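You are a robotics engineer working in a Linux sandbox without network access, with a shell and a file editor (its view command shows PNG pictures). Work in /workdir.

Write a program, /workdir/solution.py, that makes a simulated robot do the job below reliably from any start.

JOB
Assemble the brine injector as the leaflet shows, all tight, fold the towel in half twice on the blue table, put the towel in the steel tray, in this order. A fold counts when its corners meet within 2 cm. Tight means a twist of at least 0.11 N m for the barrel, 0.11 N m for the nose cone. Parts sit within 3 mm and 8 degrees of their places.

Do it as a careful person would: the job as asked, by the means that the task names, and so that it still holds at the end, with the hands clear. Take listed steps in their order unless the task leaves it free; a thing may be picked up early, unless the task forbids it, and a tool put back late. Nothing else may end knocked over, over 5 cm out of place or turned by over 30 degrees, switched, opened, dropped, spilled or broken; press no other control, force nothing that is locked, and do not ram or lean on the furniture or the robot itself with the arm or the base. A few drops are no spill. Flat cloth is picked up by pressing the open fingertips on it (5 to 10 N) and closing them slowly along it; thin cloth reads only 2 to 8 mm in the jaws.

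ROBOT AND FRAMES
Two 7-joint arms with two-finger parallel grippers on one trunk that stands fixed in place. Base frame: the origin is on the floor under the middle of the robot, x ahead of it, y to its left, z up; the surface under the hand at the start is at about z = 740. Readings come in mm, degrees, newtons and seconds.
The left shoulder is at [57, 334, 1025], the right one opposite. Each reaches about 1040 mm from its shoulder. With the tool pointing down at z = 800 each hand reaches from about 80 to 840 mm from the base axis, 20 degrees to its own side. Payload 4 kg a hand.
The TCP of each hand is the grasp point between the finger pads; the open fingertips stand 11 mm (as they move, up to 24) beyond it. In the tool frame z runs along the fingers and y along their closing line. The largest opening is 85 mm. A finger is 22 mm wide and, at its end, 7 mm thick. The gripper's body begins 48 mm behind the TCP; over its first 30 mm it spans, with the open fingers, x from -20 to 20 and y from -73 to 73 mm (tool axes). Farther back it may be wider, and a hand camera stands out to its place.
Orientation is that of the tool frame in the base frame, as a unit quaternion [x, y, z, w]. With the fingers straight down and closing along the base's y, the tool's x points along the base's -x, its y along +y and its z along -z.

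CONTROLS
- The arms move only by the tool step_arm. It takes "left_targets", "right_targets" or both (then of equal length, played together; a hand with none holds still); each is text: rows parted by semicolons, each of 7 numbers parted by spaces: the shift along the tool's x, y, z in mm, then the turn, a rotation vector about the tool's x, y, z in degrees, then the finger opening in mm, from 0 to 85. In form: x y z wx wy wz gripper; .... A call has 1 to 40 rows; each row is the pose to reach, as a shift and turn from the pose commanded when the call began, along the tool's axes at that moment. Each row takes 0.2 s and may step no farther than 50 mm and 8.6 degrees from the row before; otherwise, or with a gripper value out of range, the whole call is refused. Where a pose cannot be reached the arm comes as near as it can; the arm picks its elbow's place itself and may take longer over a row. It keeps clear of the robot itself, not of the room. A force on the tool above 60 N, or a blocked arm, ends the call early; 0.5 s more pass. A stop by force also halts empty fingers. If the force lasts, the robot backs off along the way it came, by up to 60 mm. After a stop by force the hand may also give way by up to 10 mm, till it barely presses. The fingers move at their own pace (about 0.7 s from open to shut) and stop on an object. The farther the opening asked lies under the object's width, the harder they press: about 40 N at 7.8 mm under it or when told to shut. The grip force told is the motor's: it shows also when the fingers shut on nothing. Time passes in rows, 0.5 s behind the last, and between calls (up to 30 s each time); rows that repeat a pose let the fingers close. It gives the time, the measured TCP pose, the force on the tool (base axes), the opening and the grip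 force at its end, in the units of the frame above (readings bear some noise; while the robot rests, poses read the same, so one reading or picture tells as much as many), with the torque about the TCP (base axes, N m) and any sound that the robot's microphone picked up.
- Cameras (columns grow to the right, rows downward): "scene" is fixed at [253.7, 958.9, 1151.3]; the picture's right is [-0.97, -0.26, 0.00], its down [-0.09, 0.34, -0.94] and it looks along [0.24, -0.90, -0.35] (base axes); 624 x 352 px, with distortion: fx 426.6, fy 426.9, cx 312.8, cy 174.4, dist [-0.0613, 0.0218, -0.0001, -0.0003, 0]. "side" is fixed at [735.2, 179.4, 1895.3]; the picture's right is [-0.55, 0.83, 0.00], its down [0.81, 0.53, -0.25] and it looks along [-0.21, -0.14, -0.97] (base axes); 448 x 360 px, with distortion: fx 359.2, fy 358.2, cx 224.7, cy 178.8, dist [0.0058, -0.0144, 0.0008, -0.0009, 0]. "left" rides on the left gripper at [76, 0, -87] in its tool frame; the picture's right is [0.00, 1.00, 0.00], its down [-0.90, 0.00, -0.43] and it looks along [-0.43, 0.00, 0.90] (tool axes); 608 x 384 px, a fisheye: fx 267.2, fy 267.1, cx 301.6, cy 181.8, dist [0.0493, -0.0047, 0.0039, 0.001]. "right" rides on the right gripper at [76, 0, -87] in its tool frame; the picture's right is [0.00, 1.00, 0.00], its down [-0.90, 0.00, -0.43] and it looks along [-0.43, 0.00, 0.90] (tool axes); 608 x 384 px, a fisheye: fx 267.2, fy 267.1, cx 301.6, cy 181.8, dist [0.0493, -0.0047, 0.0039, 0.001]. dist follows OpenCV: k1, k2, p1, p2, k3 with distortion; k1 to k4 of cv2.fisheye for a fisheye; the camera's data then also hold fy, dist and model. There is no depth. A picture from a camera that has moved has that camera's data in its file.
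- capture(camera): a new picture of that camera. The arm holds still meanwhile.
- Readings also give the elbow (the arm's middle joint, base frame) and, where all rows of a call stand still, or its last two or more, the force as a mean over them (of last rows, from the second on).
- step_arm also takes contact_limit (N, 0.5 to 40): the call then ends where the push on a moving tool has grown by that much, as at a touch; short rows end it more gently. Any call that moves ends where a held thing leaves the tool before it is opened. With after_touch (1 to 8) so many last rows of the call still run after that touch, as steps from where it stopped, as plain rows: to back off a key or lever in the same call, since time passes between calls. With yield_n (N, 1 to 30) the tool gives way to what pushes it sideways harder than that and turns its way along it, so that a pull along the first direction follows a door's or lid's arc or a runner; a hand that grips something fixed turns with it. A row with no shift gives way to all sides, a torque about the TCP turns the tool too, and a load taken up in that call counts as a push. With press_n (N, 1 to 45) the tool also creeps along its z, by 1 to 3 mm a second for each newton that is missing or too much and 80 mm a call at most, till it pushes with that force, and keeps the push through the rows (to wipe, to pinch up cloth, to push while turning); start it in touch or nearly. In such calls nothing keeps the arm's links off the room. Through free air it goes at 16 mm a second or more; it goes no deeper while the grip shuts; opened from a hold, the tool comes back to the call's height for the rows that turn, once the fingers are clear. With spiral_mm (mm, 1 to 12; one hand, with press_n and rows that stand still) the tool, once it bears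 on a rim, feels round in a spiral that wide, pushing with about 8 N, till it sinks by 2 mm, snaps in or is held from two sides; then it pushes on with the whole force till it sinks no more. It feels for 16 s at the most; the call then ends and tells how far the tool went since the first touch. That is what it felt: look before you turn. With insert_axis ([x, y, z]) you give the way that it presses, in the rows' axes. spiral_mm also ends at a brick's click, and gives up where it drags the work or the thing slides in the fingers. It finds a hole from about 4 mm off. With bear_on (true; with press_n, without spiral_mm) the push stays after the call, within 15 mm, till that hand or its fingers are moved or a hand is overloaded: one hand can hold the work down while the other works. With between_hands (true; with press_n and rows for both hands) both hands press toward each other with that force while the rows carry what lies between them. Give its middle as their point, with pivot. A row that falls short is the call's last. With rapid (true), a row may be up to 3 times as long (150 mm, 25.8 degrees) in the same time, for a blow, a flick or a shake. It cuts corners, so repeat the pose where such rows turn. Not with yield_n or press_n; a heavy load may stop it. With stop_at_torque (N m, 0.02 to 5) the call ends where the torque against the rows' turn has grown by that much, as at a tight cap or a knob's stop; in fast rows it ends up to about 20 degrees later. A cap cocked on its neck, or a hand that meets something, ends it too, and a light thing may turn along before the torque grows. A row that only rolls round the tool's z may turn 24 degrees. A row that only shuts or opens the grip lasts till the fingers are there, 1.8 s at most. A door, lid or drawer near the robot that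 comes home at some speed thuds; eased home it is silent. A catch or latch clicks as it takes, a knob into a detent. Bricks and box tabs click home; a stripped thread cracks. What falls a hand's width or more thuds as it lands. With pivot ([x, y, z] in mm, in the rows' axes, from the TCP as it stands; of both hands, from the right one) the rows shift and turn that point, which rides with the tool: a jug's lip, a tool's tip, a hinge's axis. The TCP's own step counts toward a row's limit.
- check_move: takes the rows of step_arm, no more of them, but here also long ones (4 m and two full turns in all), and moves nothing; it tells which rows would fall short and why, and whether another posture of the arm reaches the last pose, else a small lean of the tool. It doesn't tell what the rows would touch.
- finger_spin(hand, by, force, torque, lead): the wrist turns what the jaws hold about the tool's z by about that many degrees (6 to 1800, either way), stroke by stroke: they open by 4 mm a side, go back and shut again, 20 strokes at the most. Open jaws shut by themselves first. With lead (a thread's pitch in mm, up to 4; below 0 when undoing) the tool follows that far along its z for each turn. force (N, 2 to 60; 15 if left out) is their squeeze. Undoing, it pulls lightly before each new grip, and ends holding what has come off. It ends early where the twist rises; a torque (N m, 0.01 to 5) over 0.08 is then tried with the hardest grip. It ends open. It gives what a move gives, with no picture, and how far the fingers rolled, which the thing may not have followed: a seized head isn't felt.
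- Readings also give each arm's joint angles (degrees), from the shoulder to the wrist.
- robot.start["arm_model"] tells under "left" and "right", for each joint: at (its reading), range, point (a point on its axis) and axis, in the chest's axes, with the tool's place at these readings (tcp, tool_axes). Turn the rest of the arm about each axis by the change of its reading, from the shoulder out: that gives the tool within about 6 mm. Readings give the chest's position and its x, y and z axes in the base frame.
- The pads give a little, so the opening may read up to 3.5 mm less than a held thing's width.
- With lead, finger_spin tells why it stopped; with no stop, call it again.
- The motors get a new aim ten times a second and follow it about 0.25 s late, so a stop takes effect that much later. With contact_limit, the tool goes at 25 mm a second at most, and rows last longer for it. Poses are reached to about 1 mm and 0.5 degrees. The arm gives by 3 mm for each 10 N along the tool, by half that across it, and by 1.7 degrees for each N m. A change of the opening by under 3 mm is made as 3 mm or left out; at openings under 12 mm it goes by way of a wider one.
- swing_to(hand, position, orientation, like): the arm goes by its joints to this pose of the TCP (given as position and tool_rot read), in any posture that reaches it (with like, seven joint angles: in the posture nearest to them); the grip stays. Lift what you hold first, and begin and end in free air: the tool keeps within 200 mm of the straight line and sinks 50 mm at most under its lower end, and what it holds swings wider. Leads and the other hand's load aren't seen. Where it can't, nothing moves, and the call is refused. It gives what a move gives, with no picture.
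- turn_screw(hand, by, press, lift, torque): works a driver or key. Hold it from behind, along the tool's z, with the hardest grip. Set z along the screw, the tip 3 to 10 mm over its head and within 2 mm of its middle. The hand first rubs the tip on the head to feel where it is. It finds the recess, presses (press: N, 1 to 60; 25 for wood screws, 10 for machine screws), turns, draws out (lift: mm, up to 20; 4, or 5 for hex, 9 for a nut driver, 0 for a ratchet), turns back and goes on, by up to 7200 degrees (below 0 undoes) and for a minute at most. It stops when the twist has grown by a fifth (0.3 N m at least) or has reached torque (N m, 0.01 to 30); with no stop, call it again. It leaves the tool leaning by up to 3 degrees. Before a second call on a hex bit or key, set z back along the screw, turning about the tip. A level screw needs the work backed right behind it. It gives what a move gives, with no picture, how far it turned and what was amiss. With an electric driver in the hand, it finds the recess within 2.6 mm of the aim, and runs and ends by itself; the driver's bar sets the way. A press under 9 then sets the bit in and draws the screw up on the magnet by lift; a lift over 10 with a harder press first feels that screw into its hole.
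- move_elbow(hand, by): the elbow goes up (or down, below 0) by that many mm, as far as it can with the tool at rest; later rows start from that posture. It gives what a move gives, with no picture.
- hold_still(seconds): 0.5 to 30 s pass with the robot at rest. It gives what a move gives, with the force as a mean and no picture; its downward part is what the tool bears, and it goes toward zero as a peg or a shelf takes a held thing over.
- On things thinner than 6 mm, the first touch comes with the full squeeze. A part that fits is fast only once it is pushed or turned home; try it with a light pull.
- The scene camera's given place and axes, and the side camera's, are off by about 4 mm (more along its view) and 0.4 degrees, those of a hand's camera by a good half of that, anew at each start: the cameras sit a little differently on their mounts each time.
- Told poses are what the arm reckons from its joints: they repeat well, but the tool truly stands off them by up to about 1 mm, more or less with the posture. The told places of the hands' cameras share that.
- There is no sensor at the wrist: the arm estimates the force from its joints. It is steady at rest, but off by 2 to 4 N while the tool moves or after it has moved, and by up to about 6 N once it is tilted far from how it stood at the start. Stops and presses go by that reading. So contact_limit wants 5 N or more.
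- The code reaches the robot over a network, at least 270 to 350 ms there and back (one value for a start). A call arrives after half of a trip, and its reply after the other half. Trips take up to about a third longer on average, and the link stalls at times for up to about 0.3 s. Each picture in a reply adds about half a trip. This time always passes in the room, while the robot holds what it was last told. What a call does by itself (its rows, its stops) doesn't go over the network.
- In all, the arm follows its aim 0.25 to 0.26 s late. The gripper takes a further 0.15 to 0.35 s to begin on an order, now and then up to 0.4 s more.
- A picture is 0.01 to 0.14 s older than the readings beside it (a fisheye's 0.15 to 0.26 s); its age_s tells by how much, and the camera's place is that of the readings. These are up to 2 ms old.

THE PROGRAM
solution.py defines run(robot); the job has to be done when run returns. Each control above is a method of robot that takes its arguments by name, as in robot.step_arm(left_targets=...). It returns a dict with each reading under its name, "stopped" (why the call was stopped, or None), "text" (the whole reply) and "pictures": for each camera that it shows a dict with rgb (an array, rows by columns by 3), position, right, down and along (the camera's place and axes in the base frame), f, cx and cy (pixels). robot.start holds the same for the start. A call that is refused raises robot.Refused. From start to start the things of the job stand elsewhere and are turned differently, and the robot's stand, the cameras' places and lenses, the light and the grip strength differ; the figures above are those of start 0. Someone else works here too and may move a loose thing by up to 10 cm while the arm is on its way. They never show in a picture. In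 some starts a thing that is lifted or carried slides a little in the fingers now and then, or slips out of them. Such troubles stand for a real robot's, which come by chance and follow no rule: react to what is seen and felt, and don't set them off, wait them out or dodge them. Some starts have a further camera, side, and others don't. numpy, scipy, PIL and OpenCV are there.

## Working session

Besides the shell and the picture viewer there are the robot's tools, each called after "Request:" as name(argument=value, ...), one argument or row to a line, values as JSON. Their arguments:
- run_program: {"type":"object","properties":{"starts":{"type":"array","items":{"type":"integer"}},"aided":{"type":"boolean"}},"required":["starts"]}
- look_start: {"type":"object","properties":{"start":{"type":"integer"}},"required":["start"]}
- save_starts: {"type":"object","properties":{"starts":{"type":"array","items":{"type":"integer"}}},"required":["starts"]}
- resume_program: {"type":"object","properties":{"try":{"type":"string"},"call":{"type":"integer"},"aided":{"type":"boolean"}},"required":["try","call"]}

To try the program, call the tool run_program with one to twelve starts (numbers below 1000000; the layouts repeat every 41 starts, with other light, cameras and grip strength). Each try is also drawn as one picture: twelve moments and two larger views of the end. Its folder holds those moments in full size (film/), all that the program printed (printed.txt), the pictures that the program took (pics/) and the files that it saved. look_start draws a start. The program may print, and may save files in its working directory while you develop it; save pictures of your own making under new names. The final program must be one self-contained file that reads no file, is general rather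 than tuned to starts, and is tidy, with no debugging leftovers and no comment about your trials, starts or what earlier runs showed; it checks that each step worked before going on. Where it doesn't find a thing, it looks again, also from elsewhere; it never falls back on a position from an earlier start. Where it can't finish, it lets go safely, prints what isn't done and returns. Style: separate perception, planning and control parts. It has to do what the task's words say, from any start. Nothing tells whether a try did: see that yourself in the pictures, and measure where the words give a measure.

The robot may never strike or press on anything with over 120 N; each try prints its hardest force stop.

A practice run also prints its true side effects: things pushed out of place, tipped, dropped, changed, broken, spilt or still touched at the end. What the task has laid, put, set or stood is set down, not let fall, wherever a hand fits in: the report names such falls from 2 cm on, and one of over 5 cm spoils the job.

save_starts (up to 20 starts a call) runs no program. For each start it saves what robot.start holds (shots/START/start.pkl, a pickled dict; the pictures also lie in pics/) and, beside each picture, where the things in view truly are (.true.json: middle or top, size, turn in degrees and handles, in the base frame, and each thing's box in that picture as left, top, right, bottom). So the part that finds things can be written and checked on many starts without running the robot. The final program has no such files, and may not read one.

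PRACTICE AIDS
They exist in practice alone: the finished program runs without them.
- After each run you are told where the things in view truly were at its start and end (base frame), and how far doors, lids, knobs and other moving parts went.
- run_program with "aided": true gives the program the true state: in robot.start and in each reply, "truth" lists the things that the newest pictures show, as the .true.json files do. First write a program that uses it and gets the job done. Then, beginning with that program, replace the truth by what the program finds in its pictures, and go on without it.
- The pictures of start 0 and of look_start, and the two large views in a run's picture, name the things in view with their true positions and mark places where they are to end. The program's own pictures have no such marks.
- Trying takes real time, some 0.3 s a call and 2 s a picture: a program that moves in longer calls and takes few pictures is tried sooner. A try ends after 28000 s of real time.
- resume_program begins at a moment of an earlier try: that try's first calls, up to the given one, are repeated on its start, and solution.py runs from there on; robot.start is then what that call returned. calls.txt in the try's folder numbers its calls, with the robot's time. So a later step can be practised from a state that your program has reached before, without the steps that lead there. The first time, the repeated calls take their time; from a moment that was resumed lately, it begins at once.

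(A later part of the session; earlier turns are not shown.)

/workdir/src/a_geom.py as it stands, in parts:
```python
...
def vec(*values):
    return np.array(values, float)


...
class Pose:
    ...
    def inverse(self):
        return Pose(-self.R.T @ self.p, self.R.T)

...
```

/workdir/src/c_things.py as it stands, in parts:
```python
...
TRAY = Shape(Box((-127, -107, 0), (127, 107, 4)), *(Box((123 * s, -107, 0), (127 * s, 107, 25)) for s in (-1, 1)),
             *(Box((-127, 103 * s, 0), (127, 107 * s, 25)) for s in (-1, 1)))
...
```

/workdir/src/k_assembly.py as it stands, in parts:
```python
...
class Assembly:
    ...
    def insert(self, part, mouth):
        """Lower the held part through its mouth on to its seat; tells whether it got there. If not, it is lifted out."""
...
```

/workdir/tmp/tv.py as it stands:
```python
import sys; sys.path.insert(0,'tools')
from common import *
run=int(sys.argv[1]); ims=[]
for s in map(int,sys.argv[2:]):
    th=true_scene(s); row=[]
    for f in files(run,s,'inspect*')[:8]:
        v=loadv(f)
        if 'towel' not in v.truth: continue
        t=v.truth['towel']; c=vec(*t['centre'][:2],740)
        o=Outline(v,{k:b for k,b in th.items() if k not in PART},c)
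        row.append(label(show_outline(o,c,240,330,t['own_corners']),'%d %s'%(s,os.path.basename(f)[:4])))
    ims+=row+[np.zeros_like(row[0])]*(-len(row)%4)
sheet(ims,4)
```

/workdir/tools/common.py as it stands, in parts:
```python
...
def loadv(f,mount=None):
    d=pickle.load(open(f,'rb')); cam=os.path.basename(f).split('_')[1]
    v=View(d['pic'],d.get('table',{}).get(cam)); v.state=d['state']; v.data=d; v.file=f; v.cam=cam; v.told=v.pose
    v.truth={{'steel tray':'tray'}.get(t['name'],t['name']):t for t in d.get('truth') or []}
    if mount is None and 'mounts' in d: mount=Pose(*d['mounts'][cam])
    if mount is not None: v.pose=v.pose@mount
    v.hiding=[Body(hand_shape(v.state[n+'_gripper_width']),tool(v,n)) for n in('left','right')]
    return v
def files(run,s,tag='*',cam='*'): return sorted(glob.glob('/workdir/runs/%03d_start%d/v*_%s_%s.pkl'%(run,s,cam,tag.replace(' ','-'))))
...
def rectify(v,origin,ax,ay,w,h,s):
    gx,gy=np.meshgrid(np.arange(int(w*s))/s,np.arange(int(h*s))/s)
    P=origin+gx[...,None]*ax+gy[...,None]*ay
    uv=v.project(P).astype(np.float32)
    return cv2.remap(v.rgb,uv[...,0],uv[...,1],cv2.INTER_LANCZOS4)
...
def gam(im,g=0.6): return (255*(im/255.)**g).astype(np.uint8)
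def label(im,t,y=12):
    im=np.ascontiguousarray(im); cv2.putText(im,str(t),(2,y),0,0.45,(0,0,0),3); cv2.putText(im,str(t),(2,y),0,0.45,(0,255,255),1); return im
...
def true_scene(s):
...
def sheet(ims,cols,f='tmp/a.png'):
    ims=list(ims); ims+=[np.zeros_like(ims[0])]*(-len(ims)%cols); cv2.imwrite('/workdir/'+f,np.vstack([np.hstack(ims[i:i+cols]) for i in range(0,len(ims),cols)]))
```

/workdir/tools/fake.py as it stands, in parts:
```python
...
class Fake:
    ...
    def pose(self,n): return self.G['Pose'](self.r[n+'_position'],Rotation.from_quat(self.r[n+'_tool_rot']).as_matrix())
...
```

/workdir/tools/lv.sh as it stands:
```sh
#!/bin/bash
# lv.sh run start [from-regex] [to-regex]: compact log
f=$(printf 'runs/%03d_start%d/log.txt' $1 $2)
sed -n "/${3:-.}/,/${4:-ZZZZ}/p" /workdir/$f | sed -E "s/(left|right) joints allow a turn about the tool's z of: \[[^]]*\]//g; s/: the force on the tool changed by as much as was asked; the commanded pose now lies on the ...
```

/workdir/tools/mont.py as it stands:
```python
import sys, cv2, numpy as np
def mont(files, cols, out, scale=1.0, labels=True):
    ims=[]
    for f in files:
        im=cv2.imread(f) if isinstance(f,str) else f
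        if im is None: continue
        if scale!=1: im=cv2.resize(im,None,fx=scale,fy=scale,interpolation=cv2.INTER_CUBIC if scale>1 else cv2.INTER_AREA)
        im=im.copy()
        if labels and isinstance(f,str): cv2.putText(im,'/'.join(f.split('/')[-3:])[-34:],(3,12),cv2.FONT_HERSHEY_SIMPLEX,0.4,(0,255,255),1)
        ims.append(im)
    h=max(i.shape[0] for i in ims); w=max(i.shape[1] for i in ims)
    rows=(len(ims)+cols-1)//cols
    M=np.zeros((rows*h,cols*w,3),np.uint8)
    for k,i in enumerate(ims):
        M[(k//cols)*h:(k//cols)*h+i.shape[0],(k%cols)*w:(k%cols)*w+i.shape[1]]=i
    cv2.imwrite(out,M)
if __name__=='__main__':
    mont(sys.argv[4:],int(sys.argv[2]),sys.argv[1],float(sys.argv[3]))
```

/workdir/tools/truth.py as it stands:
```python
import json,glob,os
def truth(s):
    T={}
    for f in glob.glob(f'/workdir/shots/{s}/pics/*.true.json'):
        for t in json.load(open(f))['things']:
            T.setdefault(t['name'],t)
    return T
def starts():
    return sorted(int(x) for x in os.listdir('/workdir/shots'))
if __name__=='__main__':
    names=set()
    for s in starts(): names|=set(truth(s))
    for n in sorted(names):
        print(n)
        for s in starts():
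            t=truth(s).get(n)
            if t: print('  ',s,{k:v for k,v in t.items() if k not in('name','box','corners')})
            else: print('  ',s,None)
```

View /workdir/tmp/a.png

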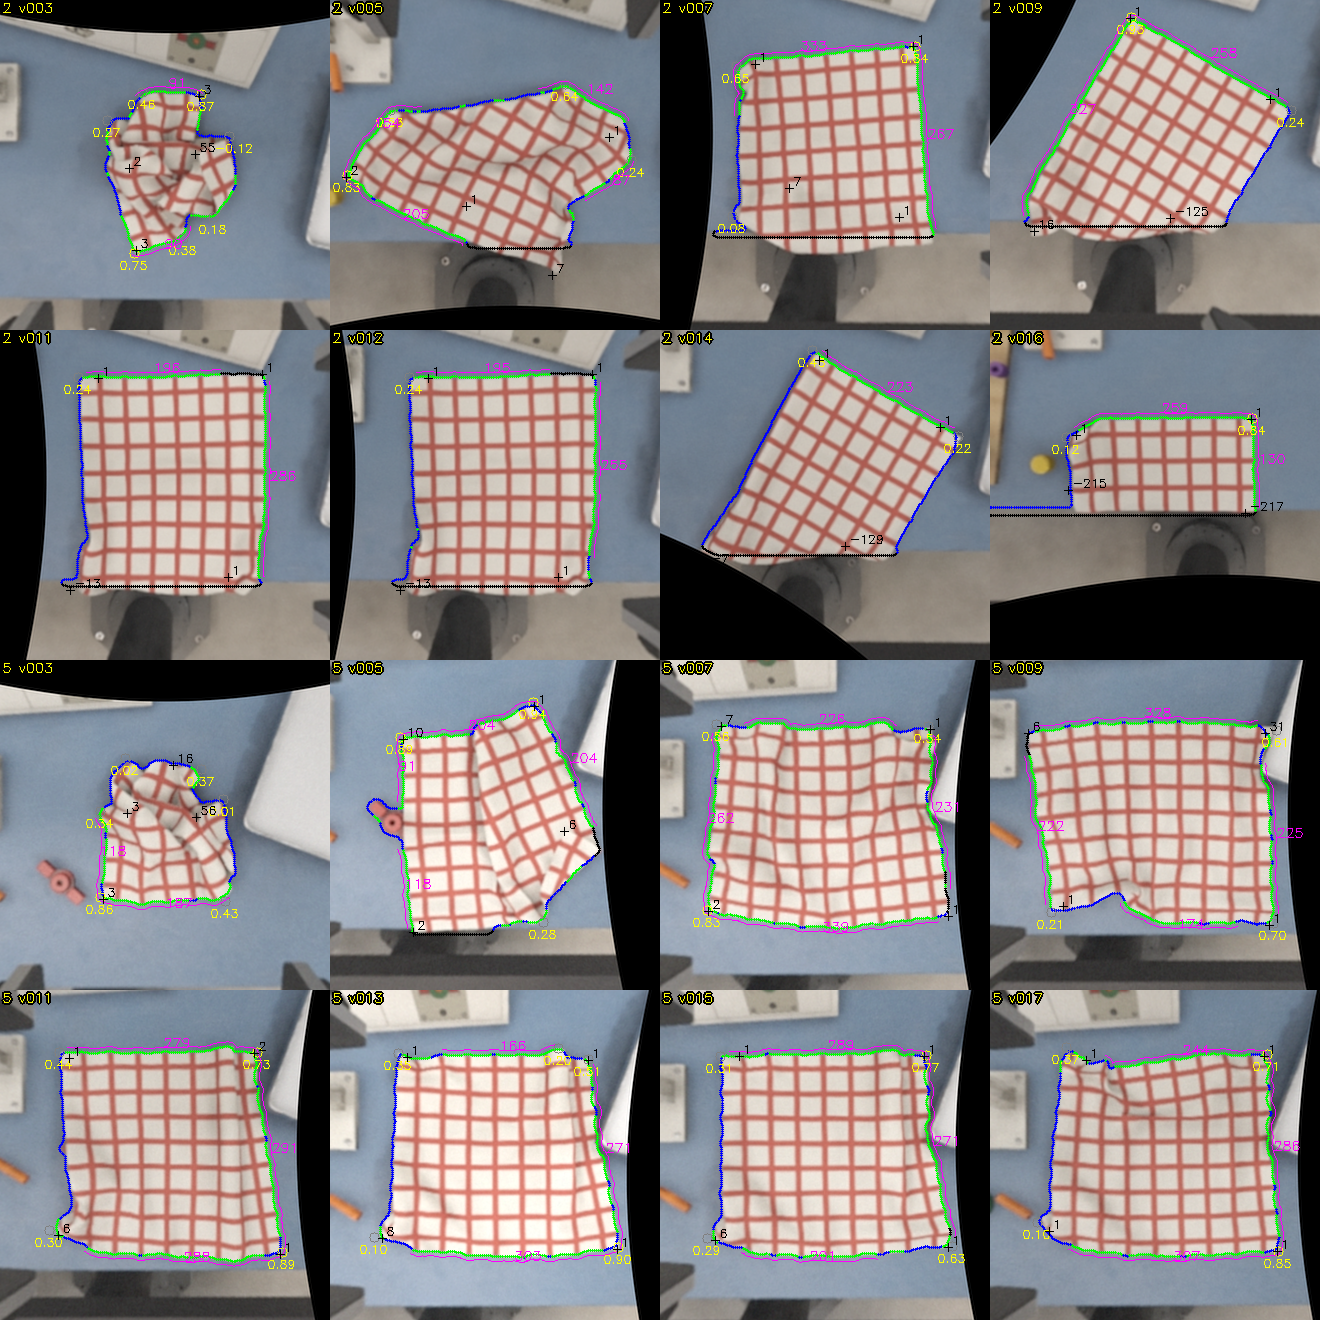

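```bash
cd /workdir && cat > tmp/tv2.py <<'E'
import sys; sys.path.insert(0,'tools')
from common import *
ims=[]
for s,n in ((16,'v010'),(16,'v014'),(12,'v017'),(5,'v007')):
    fs=[f for f in files(10,s,'inspect*')]
    f=min(fs,key=lambda f:abs(int(os.path.basename(f)[1:4])-int(n[1:])))
    v=loadv(f); t=v.truth['towel']; c=vec(*t['centre'][:2],740); half=215; size=640; sc=size/(2*half)
    im=np.ascontiguousarray(gam(rectify(v,vec(c[0]+half,c[1]+half,742),-Y,-X,2*half,2*half,sc),0.9)[:size,:size,::-1])
    q=lambda p:(int((c[1]+half-p[1])*sc),int((c[0]+half-p[0])*sc))
    for k in t['own_corners']: cv2.drawMarker(im,q(k),(0,0,0),0,10); cv2.putText(im,'%d'%(k[2]-740),(q(k)[0]+4,q(k)[1]-3),0,0.5,(0,0,0))
    ims.append(label(im,'%d %s'%(s,os.path.basename(f)[:4]))); print(s,f,{k:x for k,x in t.items() if k!='box'})
sheet(ims,2)
E
rm -f tmp/a.png; python tmp/tv2.py; for s in 5 12 16; do grep -h "^LOOK" runs/010_start$s/log.txt | sed -E 's/.*(open [0-9.]+).*(gaps.*)/\1 \2/' | paste -sd';'; done
```

```text
16 /workdir/runs/010_start16/v010_right_inspect0.pkl {'name': 'towel', 'centre': [467.0, -12.0, 744.0], 'corners': [[591.0, -179.0, 753.0], [607.0, 163.0, 741.0], [328.0, 156.0, 743.0], [325.0, -189.0, 741.0]], 'top_z': 769.0, 'own_corners': [[607.0, 163.0, 741.0], [573.0, -171.0, 741.0], [325.0, -189.0, 741.0], [328.0, 156.0, 743.0]], 'lies_open': 0.87}
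16 /workdir/runs/010_start16/v014_right_inspect0.pkl {'name': 'towel', 'centre': [439.0, -29.0, 744.0], 'corners': [[551.0, -181.0, 753.0], [549.0, 152.0, 752.0], [289.0, 124.0, 743.0], [297.0, -193.0, 741.0]], 'top_z': 765.0, 'own_corners': [[524.0, 148.0, 741.0], [531.0, -171.0, 741.0], [297.0, -193.0, 741.0], [289.0, 124.0, 743.0]], 'lies_open': 0.8}
12 /workdir/runs/010_start12/v016_right_inspect0.pkl {'name': 'towel', 'centre': [363.0, -140.0, 744.0], 'corners': [[582.0, -174.0, 749.0], [430.0, 33.0, 754.0], [166.0, -131.0, 746.0], [267.0, -324.0, 746.0]], 'top_z': 764.0, 'own_corners': [[582.0, -174.0, 749.0], [291.0, -309.0, 742.0], [191.0, -144.0, 742.0], [431.0, 3.0, 741.0]], 'lies_open': 0.85}
5 /workdir/runs/010_start5/v007_right_inspect0.pkl {'name': 'towel', 'centre': [450.0, -137.0, 746.0], 'corners': [[589.0, -291.0, 741.0], [593.0, 13.0, 747.0], [324.0, 33.0, 742.0], [317.0, -316.0, 741.0]], 'top_z': 767.0, 'own_corners': [[593.0, 13.0, 747.0], [589.0, -291.0, 741.0], [317.0, -316.0, 741.0], [324.0, 33.0, 742.0]], 'lies_open': 0.86}
open 0.3 gaps [91, 97, 114, 129, 188, 219] ;open 0.66 gaps [187, 197, 264, 269, 282, 374] ;open 0.86 gaps [269, 273, 304, 349, 418, 429] ;open 0.86 gaps [256, 280, 301, 345, 387, 448] ;open 0.8 gaps [257, 269, 294, 324, 389, 418] ;open 0.82 gaps [264, 265, 278, 341, 395, 414] ;open 0.84 gaps [268, 270, 280, 338, 404, 411] ;open 0.84 gaps [255, 258, 285, 333, 393, 403] ;open 0.46 gaps [7, 27, 274, 277, 288, 291] 
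open 0.25 gaps [92, 104, 112, 116, 117, 204] ;open 0.4 gaps [12, 163, 166, 172, 268, 279] ;open 0.4 gaps [12, 163, 166, 172, 268, 279] ;open 0.77 gaps [126, 217, 233, 281, 281, 314] ;open 0.72 gaps [218, 229, 269, 271, 311, 386] ;open 0.67 gaps [178, 194, 243, 266, 278, 348] ;open 0.7 gaps [178, 190, 255, 263, 295, 339] ;open 0.85 gaps [192, 232, 281, 320, 341, 392] 
open 0.34 gaps [106, 107, 120, 153, 175, 256] ;open 0.61 gaps [206, 237, 251, 290, 318, 377] ;open 0.61 gaps [206, 237, 251, 290, 318, 377] ;open 0.86 gaps [262, 277, 336, 346, 431, 438] ;open 0.87 gaps [248, 279, 335, 345, 408, 451] ;open 0.82 gaps [248, 250, 300, 353, 407, 412] ;open 0.8 gaps [235, 236, 317, 319, 381, 409] ;open 0.88 gaps [261, 286, 292, 345, 407, 431] ;open 0.85 gaps [270, 288, 305, 349, 426, 433] ;open 0.81 gaps [237, 283, 286, 355, 410, 412] 
```

View /workdir/tmp/a.png

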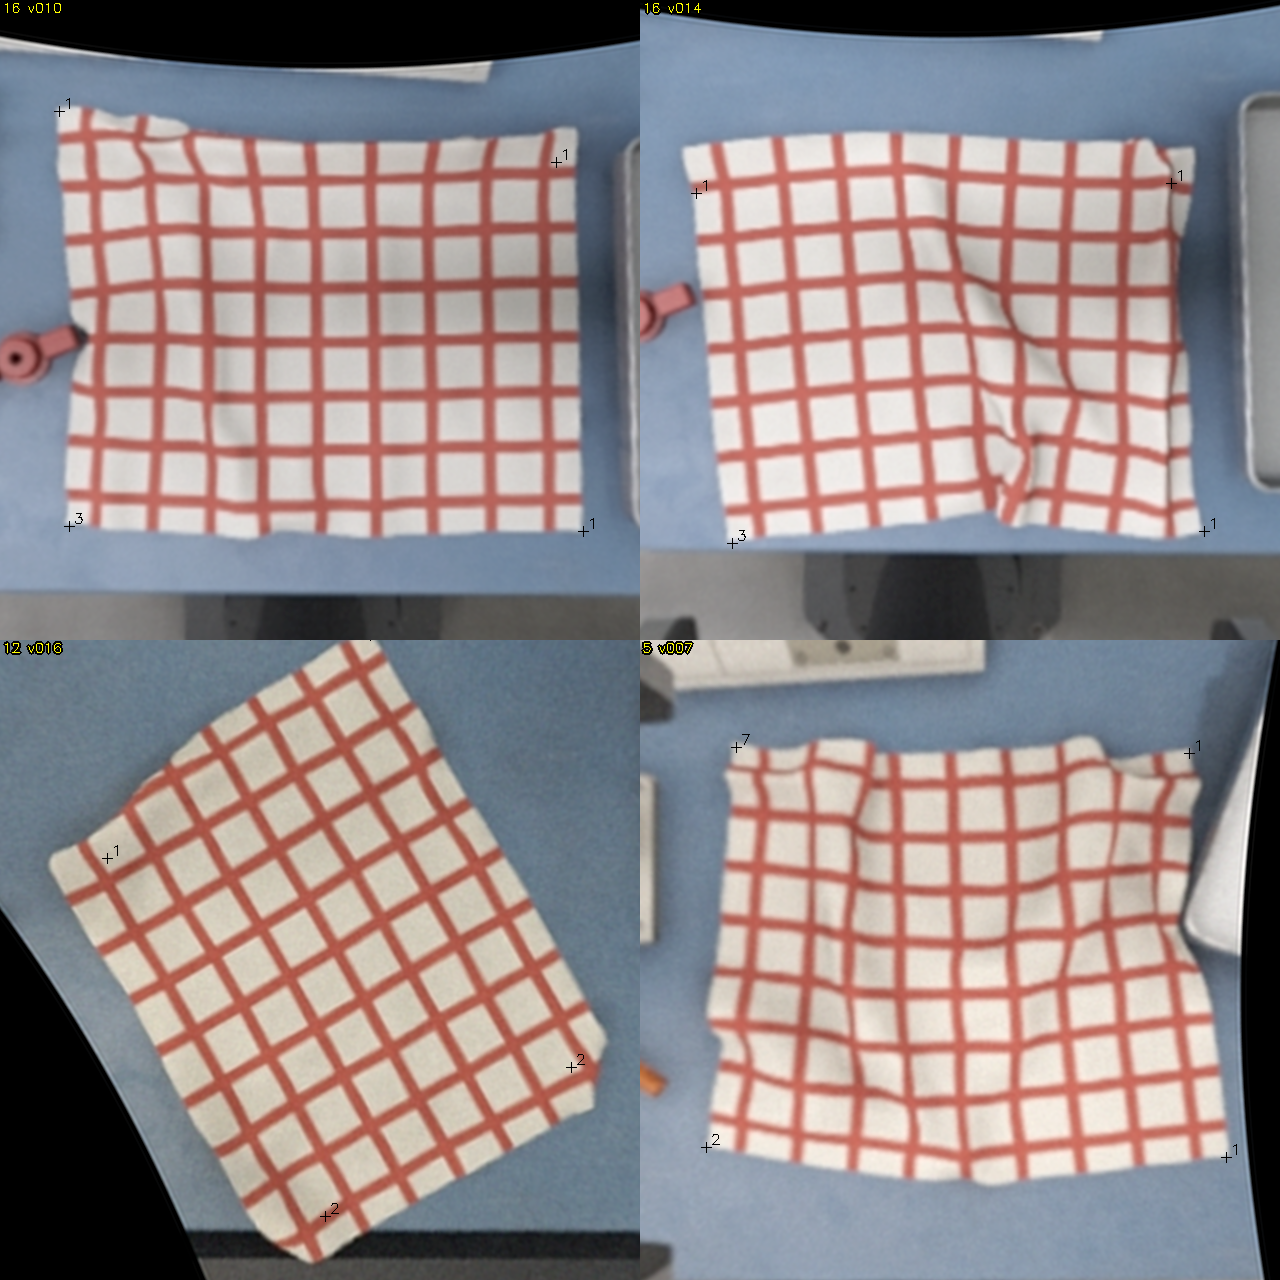

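```bash
cd /workdir
rm -f tmp/a.png; python tmp/tv.py 10 7 19
```

```text
(no output)
```

View /workdir/tmp/a.png

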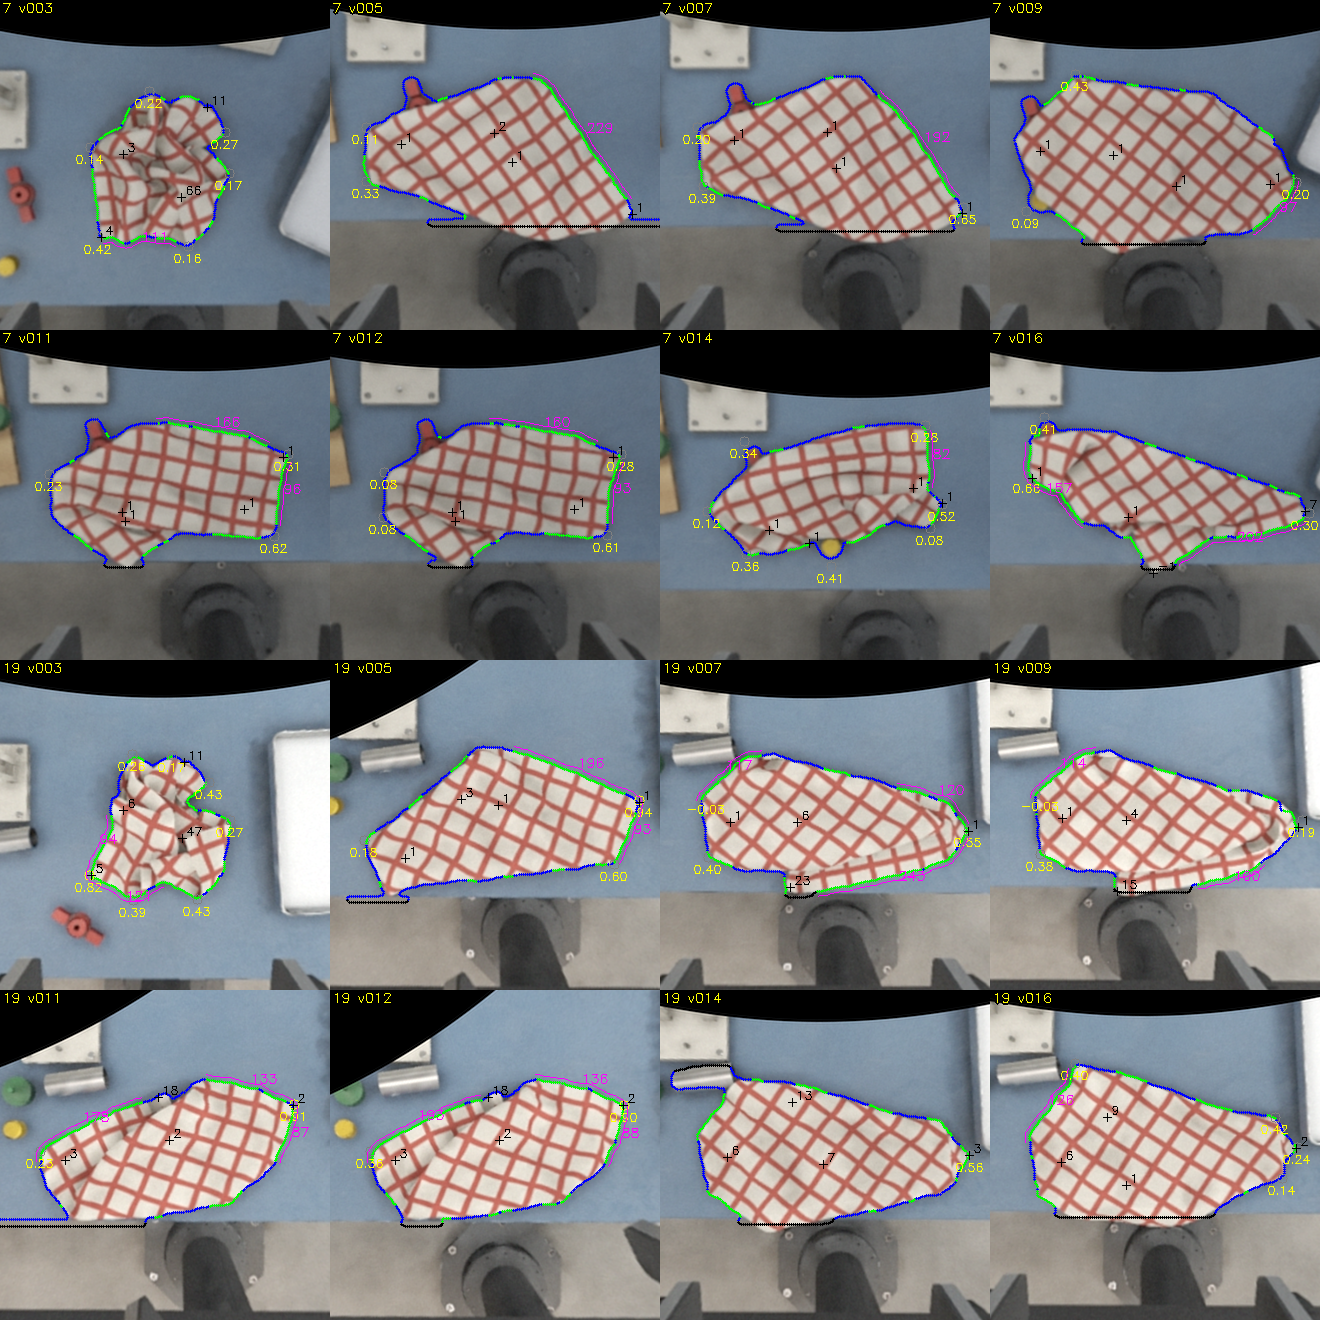

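```bash
cd /workdir && for s in 2 5 7 12 16 19; do echo -n "$s: "; grep -E "^(DRAW|PLAN)" runs/010_start$s/log.txt | sed -E 's/^PLAN.*/|/; s/DRAW [0-9] //; s/True //; s/, /,/' | paste -sd' ' | tr -d '[]'; done; grep -h HANG runs/010_start5/log.txt | cut -c1-200; ls runs/010_start5/pics | tail -8; tools/lv.sh 10 5 "LOOK t=296" | cut -c1-210 | head -22
```

```text
2: | 2.3 2.3 2.3 | 2.3,2.0 2.3,2.0 2.3,2.0 | 2.3,2.3 2.3,2.3 2.3,2.3 | 2.3,2.3 2.3,2.3 2.3,2.3 | | 2.3,2.3 2.3,2.3 2.3,2.3 | 2.9 2.9 2.9 |
5: | 2.1,2.9 2.1,2.9 2.1,2.9 | 2.3,2.3 2.3,2.3 2.3,2.3 | 2.3,2.1 2.3,2.1 2.3,2.1 | 2.1,1.6 2.1,1.3 2.1,1.3 | 2.3,3.6 2.3,3.6 2.3,3.6 | False 0.0,2.1 | 2.3,2.9 2.3,2.9 2.3,2.9 | 2.3,2.1 2.3,2.1 2.3,2.1 |
7: | 2.2 2.2 2.2 | False 0.0,2.2 | 3.0 3.0 3.0 | 2.2 1.9 1.9 | 3.0 1.9 1.9 | 1.9 1.9 1.9 |
12: | 6.4 6.1 4.0 | | 1.9,2.4 1.9,2.4 1.9,2.4 | 2.4,2.9 2.4,2.9 2.4,2.9 | 2.4,1.9 2.4,2.4 2.4,2.4 | 2.4,2.4 2.4,2.4 2.4,2.4 | 2.9,2.4 2.9,1.9 2.9,1.9 | 1.9,2.4 1.9,2.4
16: | 2.4,2.4 2.4,2.4 2.4,2.4 | | 2.4,2.4 2.4,2.4 2.4,2.4 | 1.9,2.4 1.9,2.4 1.9,2.4 | 2.4,2.4 2.4,2.4 2.4,2.4 | 1.9,2.4 1.9,1.9 1.9,1.9 | 2.4,2.4 2.4,2.4 2.4,2.4 | 2.4,2.4 2.4,2.4 2.4,2.4 | 2.4,2.4 2.4,2.4 2.4,2.4 |
19: | 2.1 2.1 2.1 | 2.5 2.5 2.5 | False 0.0,2.5 | 2.5 2.5 2.5 | 2.5 2.5 2.5 | 2.9 2.9 2.9 | 2.1 2.1 2.1 | 2.5 2.5 2.5
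HANG own [[571, -42, 1], [562, -30, 12], [274, -64, 18], [297, -61, 4]] open 0.12 top 176.0 gaps [18, 27, 266, 274, 290, 298] 
133_right.json
133_right.png
136_right.json
136_right.png
142_scene.json
142_scene.png
148_right.json
148_right.png
LOOK t=296 folds 0 area 0.99 rect 317 289 0.83 corners [(0.86, 2), (0.74, 2)] hems [286, 244, 307] mids 3 own [[590, -20, 1], [596, -278, 1], [311, -297, 1], [341, 35, 1]] open 0.84 top 23.0 gaps [255, 258, 285
PLAN 0.3s optcost 1.4 span 252 drop 130 way -90 [('left', 0.7, [327.0, -138.0, 764.0], 0), ('right', 0.7, [565.0, -125.0, 764.0], 0)]
 #107 t=302.2 l [ 327.7 -137.8 835. ] F[-1. -0.1 -0.6] w40.0 r [ 565. -125.4 833.4] F[-1. -0.8 0.1] w40.0 rows 17 q95 
 #108 v018_right_pre.pkl
LIKE 0.954760875235445
 #109 t=304.7 l [ 326.1 -137.8 773.3] F[-2.5 0.2 -0.8] w40.0 r [ 564.5 -124.8 773.2] F[-0.9 -0.8 1.6] w40.0 rows 5 q8 
 #110 t=315.8 l [ 327.4 -138.6 765.6] F[-1.5 2.4 7.9] w2.3 r [ 566.7 -123.6 765.4] F[-1.9 0. 6.7] w2.1 {'press_n': 7} rows 16 q1 
 #111 t=317.6 l [ 326.2 -137.3 799.5] F[-0.7 0.3 -2.3] w2.3 r [ 564.5 -126.1 800.3] F[-0.7 0.6 -0.6] w2.1 rows 5 q4 
DRAW 2 True [2.3, 2.1]
 #112 t=321.0 l [295.3 -30.9 925.2] F[-1.1 0.5 -1.9] w2.3 r [547.2 -30.6 924.3] F[-1.6 0.1 0.9] w2.1 rows 12 q20 
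DRAW 3 True [2.3, 2.1]
HANG own [[571, -42, 1], [562, -30, 12], [274, -64, 18], [297, -61, 4]] open 0.12 top 176.0 gaps [18, 27, 266, 274, 290, 298] 
 #114 t=325.6 l [ 294.6 -210.9 774.7] F[-3.5 -0.3 -2. ] w2.3 r [ 546.9 -210.6 774.7] F[-1.6 0.2 0.9] w2.1 rows 16 q29 
DRAW 5 True [2.3, 2.1]
 #115 t=327.6 l [ 294.6 -210.8 774.9] F[-3.5 -0.4 -2.4] w32.5 r [ 547.1 -210.5 774.8] F[-1.6 0. 0.5] w32.0 rows 2 q0 
 #116 t=329.7 l [ 294.4 -211. 829.9] F[-3. 2. -1.4] w32.5 r [ 546.8 -210.2 830.1] F[-1. -0.1 -1.1] w32.0 rows 6 q7 
 #118 t=333.7 l [ 332.4 204.5 1060.7] F[-2.5 -0.1 -0.9] w32.5 r [ 365.8 -146.4 990.5] F[-0.3 -1.4 0.5] w85.3 rows 13 q76 
 #119 v019_right_inspect1.pkl
LOOK t=334 folds 1 area 0.54 rect 297 169 0.97 corners [(0.92, 114)] hems [286, 141] mids 1 own [[571, -75, 1], [567, -69, 3], [282, -115, 1], [294, -92, 11]] open 0.46 top 26.0 gaps [7, 27, 274, 277, 288, 291]
PLAN 0.8s optcost 22.8 span 237 drop 262 way 0 [('right', 4.0, [294.0, -200.0, 764.0], 0), ('left', 1.1, [538.0, -198.0, 764.0], 0)]
TIMEUP
PRINT time up
```

```bash
cd /workdir && cat > tmp/tv3.py <<'E'
import sys; sys.path.insert(0,'tools')
from common import *
ims=[]
f=files(10,5,'inspect1')[0]
v=loadv(f); t=v.truth['towel']; c=vec(*t['centre'][:2],740); half=190; size=520; sc=size/(2*half)
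im=np.ascontiguousarray(gam(rectify(v,vec(c[0]+half,c[1]+half,742),-Y,-X,2*half,2*half,sc),0.9)[:size,:size,::-1])
q=lambda p:(int((c[1]+half-p[1])*sc),int((c[0]+half-p[0])*sc))
for k in t['own_corners']: cv2.drawMarker(im,q(k),(0,0,0),0,10); cv2.putText(im,'%d'%(k[2]-740),(q(k)[0]+4,q(k)[1]-3),0,0.5,(0,0,0))
ims.append(im)
fs=sorted(glob.glob('runs/010_start5/pics/*scene.png'))[-1:]+sorted(glob.glob('runs/010_start5/film/*'))[-1:]
print(fs)
for f in fs:
    a=cv2.imread(f); print(a.shape); ims.append(cv2.resize(a,None,fx=520/a.shape[0],fy=520/a.shape[0],interpolation=cv2.INTER_CUBIC))
cv2.imwrite('tmp/a.png',np.hstack(ims[:2]))
E
rm -f tmp/a.png; python tmp/tv3.py
```

```text
['runs/010_start5/pics/142_scene.png', 'runs/010_start5/film/11_336s.png']
(352, 624, 3)
(400, 640, 3)
```

View /workdir/tmp/a.png

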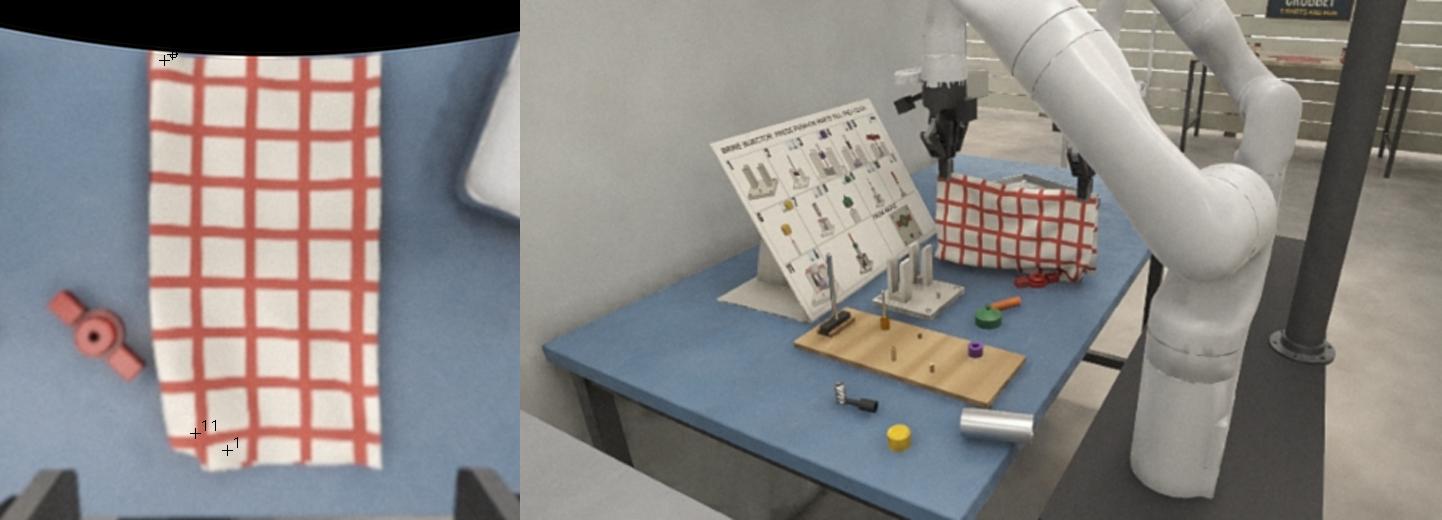

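```bash
cd /workdir
grep -h -B1 REFUSED runs/010_*/log.txt | cut -c1-150 | head -30; cat > tmp/room.py <<'E'
import sys; sys.path.insert(0,'tools')
from common import *
for s in range(0,41):
    th=true_scene(s); t=th['table top'].pose
    if 'leaflet' not in th or 'tray' not in th: print(s,'?',end='; '); continue
    foot=t.inverse()@(th['leaflet'].pose@np.array([[0,-212,0],[0,212,0]])); tr=t.inverse()@(th['tray'].pose@TRAY.vertices)
    print('%d f%d L%d@%d,%d@%d T%d..%d y%d'%(s,t.p[0]-350,foot[0,0]+350,foot[0,1],foot[1,0]+350,foot[1,1],tr[:,0].min()+350,tr[:,0].max()+350,tr[:,1].max()),end='; ')
E
python tmp/room.py
```

```text
PLAN 2.0s optcost 24.2 span 200 drop 267 way -150 [('left', 0.8, [344.0, -54.0, 764.0], 0), ('right', 4.3, [402.0, -263.0, 767.0], 26)]
REFUSED swing_to {'hand': 'left', 'position': [344.3162252826123, -53.59379564679307, 834.3943099088125], 'like': [39.537054451228016, 39.438115384896
--
  #244 swing_to t=567.3 r [ 259.2 -194.6 1120.5] F[-4.1 -3.  -2.2] w85.2   q63  dq 2
REFUSED swing_to {'hand': 'right', 'position': [82.74159921280716, -269.09919816010927, 940.0899732296118], 'like': [-48.867761822818125, 46.744678030
--
PLAN 0.7s optcost 16.1 span 252 drop 262 way 180 [('left', 1.5, [381.0, 58.0, 764.0], 0), ('right', 2.8, [377.0, -179.0, 766.0], 14)]
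REFUSED swing_to {'hand': 'left', 'position': [380.84064769178553, 58.45354875059654, 834.3943099088125], 'like': [17.503724235510134, 34.630995160761
--
  #71 swing_to t=210.4 l [ 319.5 -122.3  883.8] F[ 0.3 -0.5  0.2] w32.4   q86  dq 1
REFUSED swing_to {'hand': 'left', 'position': [356.4480940378567, -187.01245447453638, 834.3943099088125], 'like': [38.5142140711412, 60.3693173134193
--
  #167 swing_to t=356.5 r [ 257.  -195.5 1119.8] F[-1.2 -0.8  0.5] w85.2   q64  dq 2
REFUSED swing_to {'hand': 'right', 'position': [75.11882202945435, -277.4115147291815, 950.7009172629781], 'like': [-48.12179658508833, 44.02154179185
--
  #187 check right hand would fall short: row 5, 6, 7, 8, 9, 10, 11, 12, 13, 14, 15, 16, 17, 18, 19, 20, 21, 24, 25, 26, 27, 28, 29, 30, 31, 32, 33, 3
REFUSED swing_to {'hand': 'right', 'position': [89.59353165875393, -280.6076695529666, 942.1001696715515], 'like': [-48.21310334026786, 47.00026212713
--
  #208 check right hand would fall short: row 5, 6, 7, 8, 9, 10, 11, 12, 13, 14, 15, 16, 17, 18, 19, 20, 21, 24, 25, 26, 27, 28, 29, 30, 31, 32, 33, 3
REFUSED swing_to {'hand': 'right', 'position': [90.1972225250297, -280.5637852199785, 941.863095380482], 'like': [-48.21310334026786, 47.0002621271359
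--
  #150 swing_to t=378.7 l [810.4 340.1 871.2] F[-0.3 -1.8  1.3] w12.7   q8  dq 2
REFUSED swing_to {'hand': 'left', 'position': [730.4556349340244, 172.65200855637468, 948.3198258385526], 'like': [5.575514187720955, 60.0828490357496
0 ?; 1 ?; 2 f330 L307@-142,417@266 T57..322 y-199; 3 ?; 4 f280 L320@-114,401@301 T40..309 y-222; 5 f230 L410@-29,388@393 T170..461 y-140; 6 ?; 7 ?; 8 ?; 9 ?; 10 ?; 11 f330 L462@-233,432@189 T91..366 y-180; 12 f180 L473@-231,429@189 T198..421 y-290; 13 ?; 14 f280 L333@-128,485@267 T162..376 y-206; 15 ?; 16 f280 L343@-147,373@275 T67..290 y-212; 17 ?; 18 ?; 19 ?; 20 ?; Traceback (most recent call last):
  File "/workdir/tmp/room.py", line 4, in <module>
    th=true_scene(s); t=th['table top'].pose
  File "/workdir/tools/common.py", line 91, in true_scene
    T=truth(s); t=np.array(T['blue table']['top']); th={'table':TABLE}
                           ~^^^^^^^^^^^^^^
KeyError: 'blue table'
```

```bash
cd /workdir && for s in 12 16 2 9; do grep -h -B3 -A0 REFUSED runs/010_start$s/log.txt | grep -vE "^(LOOK|PLAN)" | head -4 | sed -E 's/([0-9]\.[0-9])[0-9]+/\1/g' | cut -c1-260; done; grep -h "^  #.*swing_to" runs/010_*/log.txt | wc -l; python - <<'E'
import sys; sys.path.insert(0,'tools')
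from common import *
for s,n in ((12,5),(16,5),(2,11)):
    v=loadv([f for f in files(10,s) if 'v%03d'%n in f][0]); print(s,{k:v.state[k] for k in ('left_position','left_joint angles','right_position','right_joint angles','right_elbow')})
E
```

```text
  #24 v005_right_inspect0.pkl
REFUSED swing_to {'hand': 'left', 'position': [344.3, -53.5, 834.3], 'like': [39.5, 39.4, -21.3, 96.5, 20.1, 47.6, 9.2], 'orientation': [0.7, -0.6, 0.0, 0.0]} it found no way there; nothing moved
  #24 v005_right_inspect0.pkl
REFUSED swing_to {'hand': 'left', 'position': [380.8, 58.4, 834.3], 'like': [17.5, 34.6, -32.5, 109.4, 28.1, 44.9, 29.6], 'orientation': [-0.6, 0.7, 0.0, 0.0]} it found no way there; nothing moved
  #70 check left hand would fall short: row 12, 13 (row 12: the arm would meet the other arm; short by 16.0 mm and 0.0 degrees; no clear posture reaches the last pose from here; it does with the tool turned by [-15.0, 1.0, 0.0] degrees about the base axes)
  #71 swing_to t=210.4 l [ 319.5 -122.3  883.8] F[ 0.3 -0.5  0.2] w32.4   q86  dq 1
REFUSED swing_to {'hand': 'left', 'position': [356.4, -187.0, 834.3], 'like': [38.5, 60.3, -50.8, 68.5, 47.3, 72.0, 94.4], 'orientation': [0.0, 0.9, 0.0, 0.0]} it found no way there; nothing moved
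TAKEN width 12.7
  #149 check left hand would fall short: row 25, 26, 27, 28, 29, 30, 31, 32 (row 25: joint 7 at its end (1 is at the shoulder); short by 2.0 mm and 97.0 degrees; another posture of the arm reaches the last pose)
  #150 swing_to t=378.7 l [810.4 340.1 871.2] F[-0.3 -1.8  1.3] w12.7   q8  dq 2
REFUSED swing_to {'hand': 'left', 'position': [730.4, 172.6, 948.3], 'like': [5.5, 60.0, -14.1, 28.8, 2.9, 88.6, -103.4], 'orientation': [0.6, 0.7, -0.0, 0.0]} it found no way there; nothing moved
110
12 {'left_position': [330.4, 204.1, 1060.7], 'left_joint angles': [-83.7, -1.3, -104.4, 103.5, -1.1, 76.0, 0.1], 'right_position': [345.4, -146.1, 1081.7], 'right_joint angles': [-31.9, -0.7, -68.1, 101.1, 5.8, 71.3, -37.9], 'right_elbow': [46.0, -331.9, 1445.0]}
16 {'left_position': [347.8, 327.3, 1060.1], 'left_joint angles': [-73.0, -2.9, -68.5, 104.8, -2.8, 76.2, 5.1], 'right_position': [382.9, -24.3, 1081.4], 'right_joint angles': [29.8, 14.8, -24.7, 85.2, 14.7, 75.4, -56.6], 'right_elbow': [154.0, -283.0, 1432.0]}
2 {'left_position': [384.9, 250.9, 1059.4], 'left_joint angles': [-49.8, 26.0, -91.0, 98.6, 26.6, 82.7, 119.6], 'right_position': [475.5, -154.2, 1080.7], 'right_joint angles': [-22.3, 28.3, -63.4, 79.4, 17.2, 81.0, 51.4], 'right_elbow': [237.0, -412.1, 1398.1]}
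```

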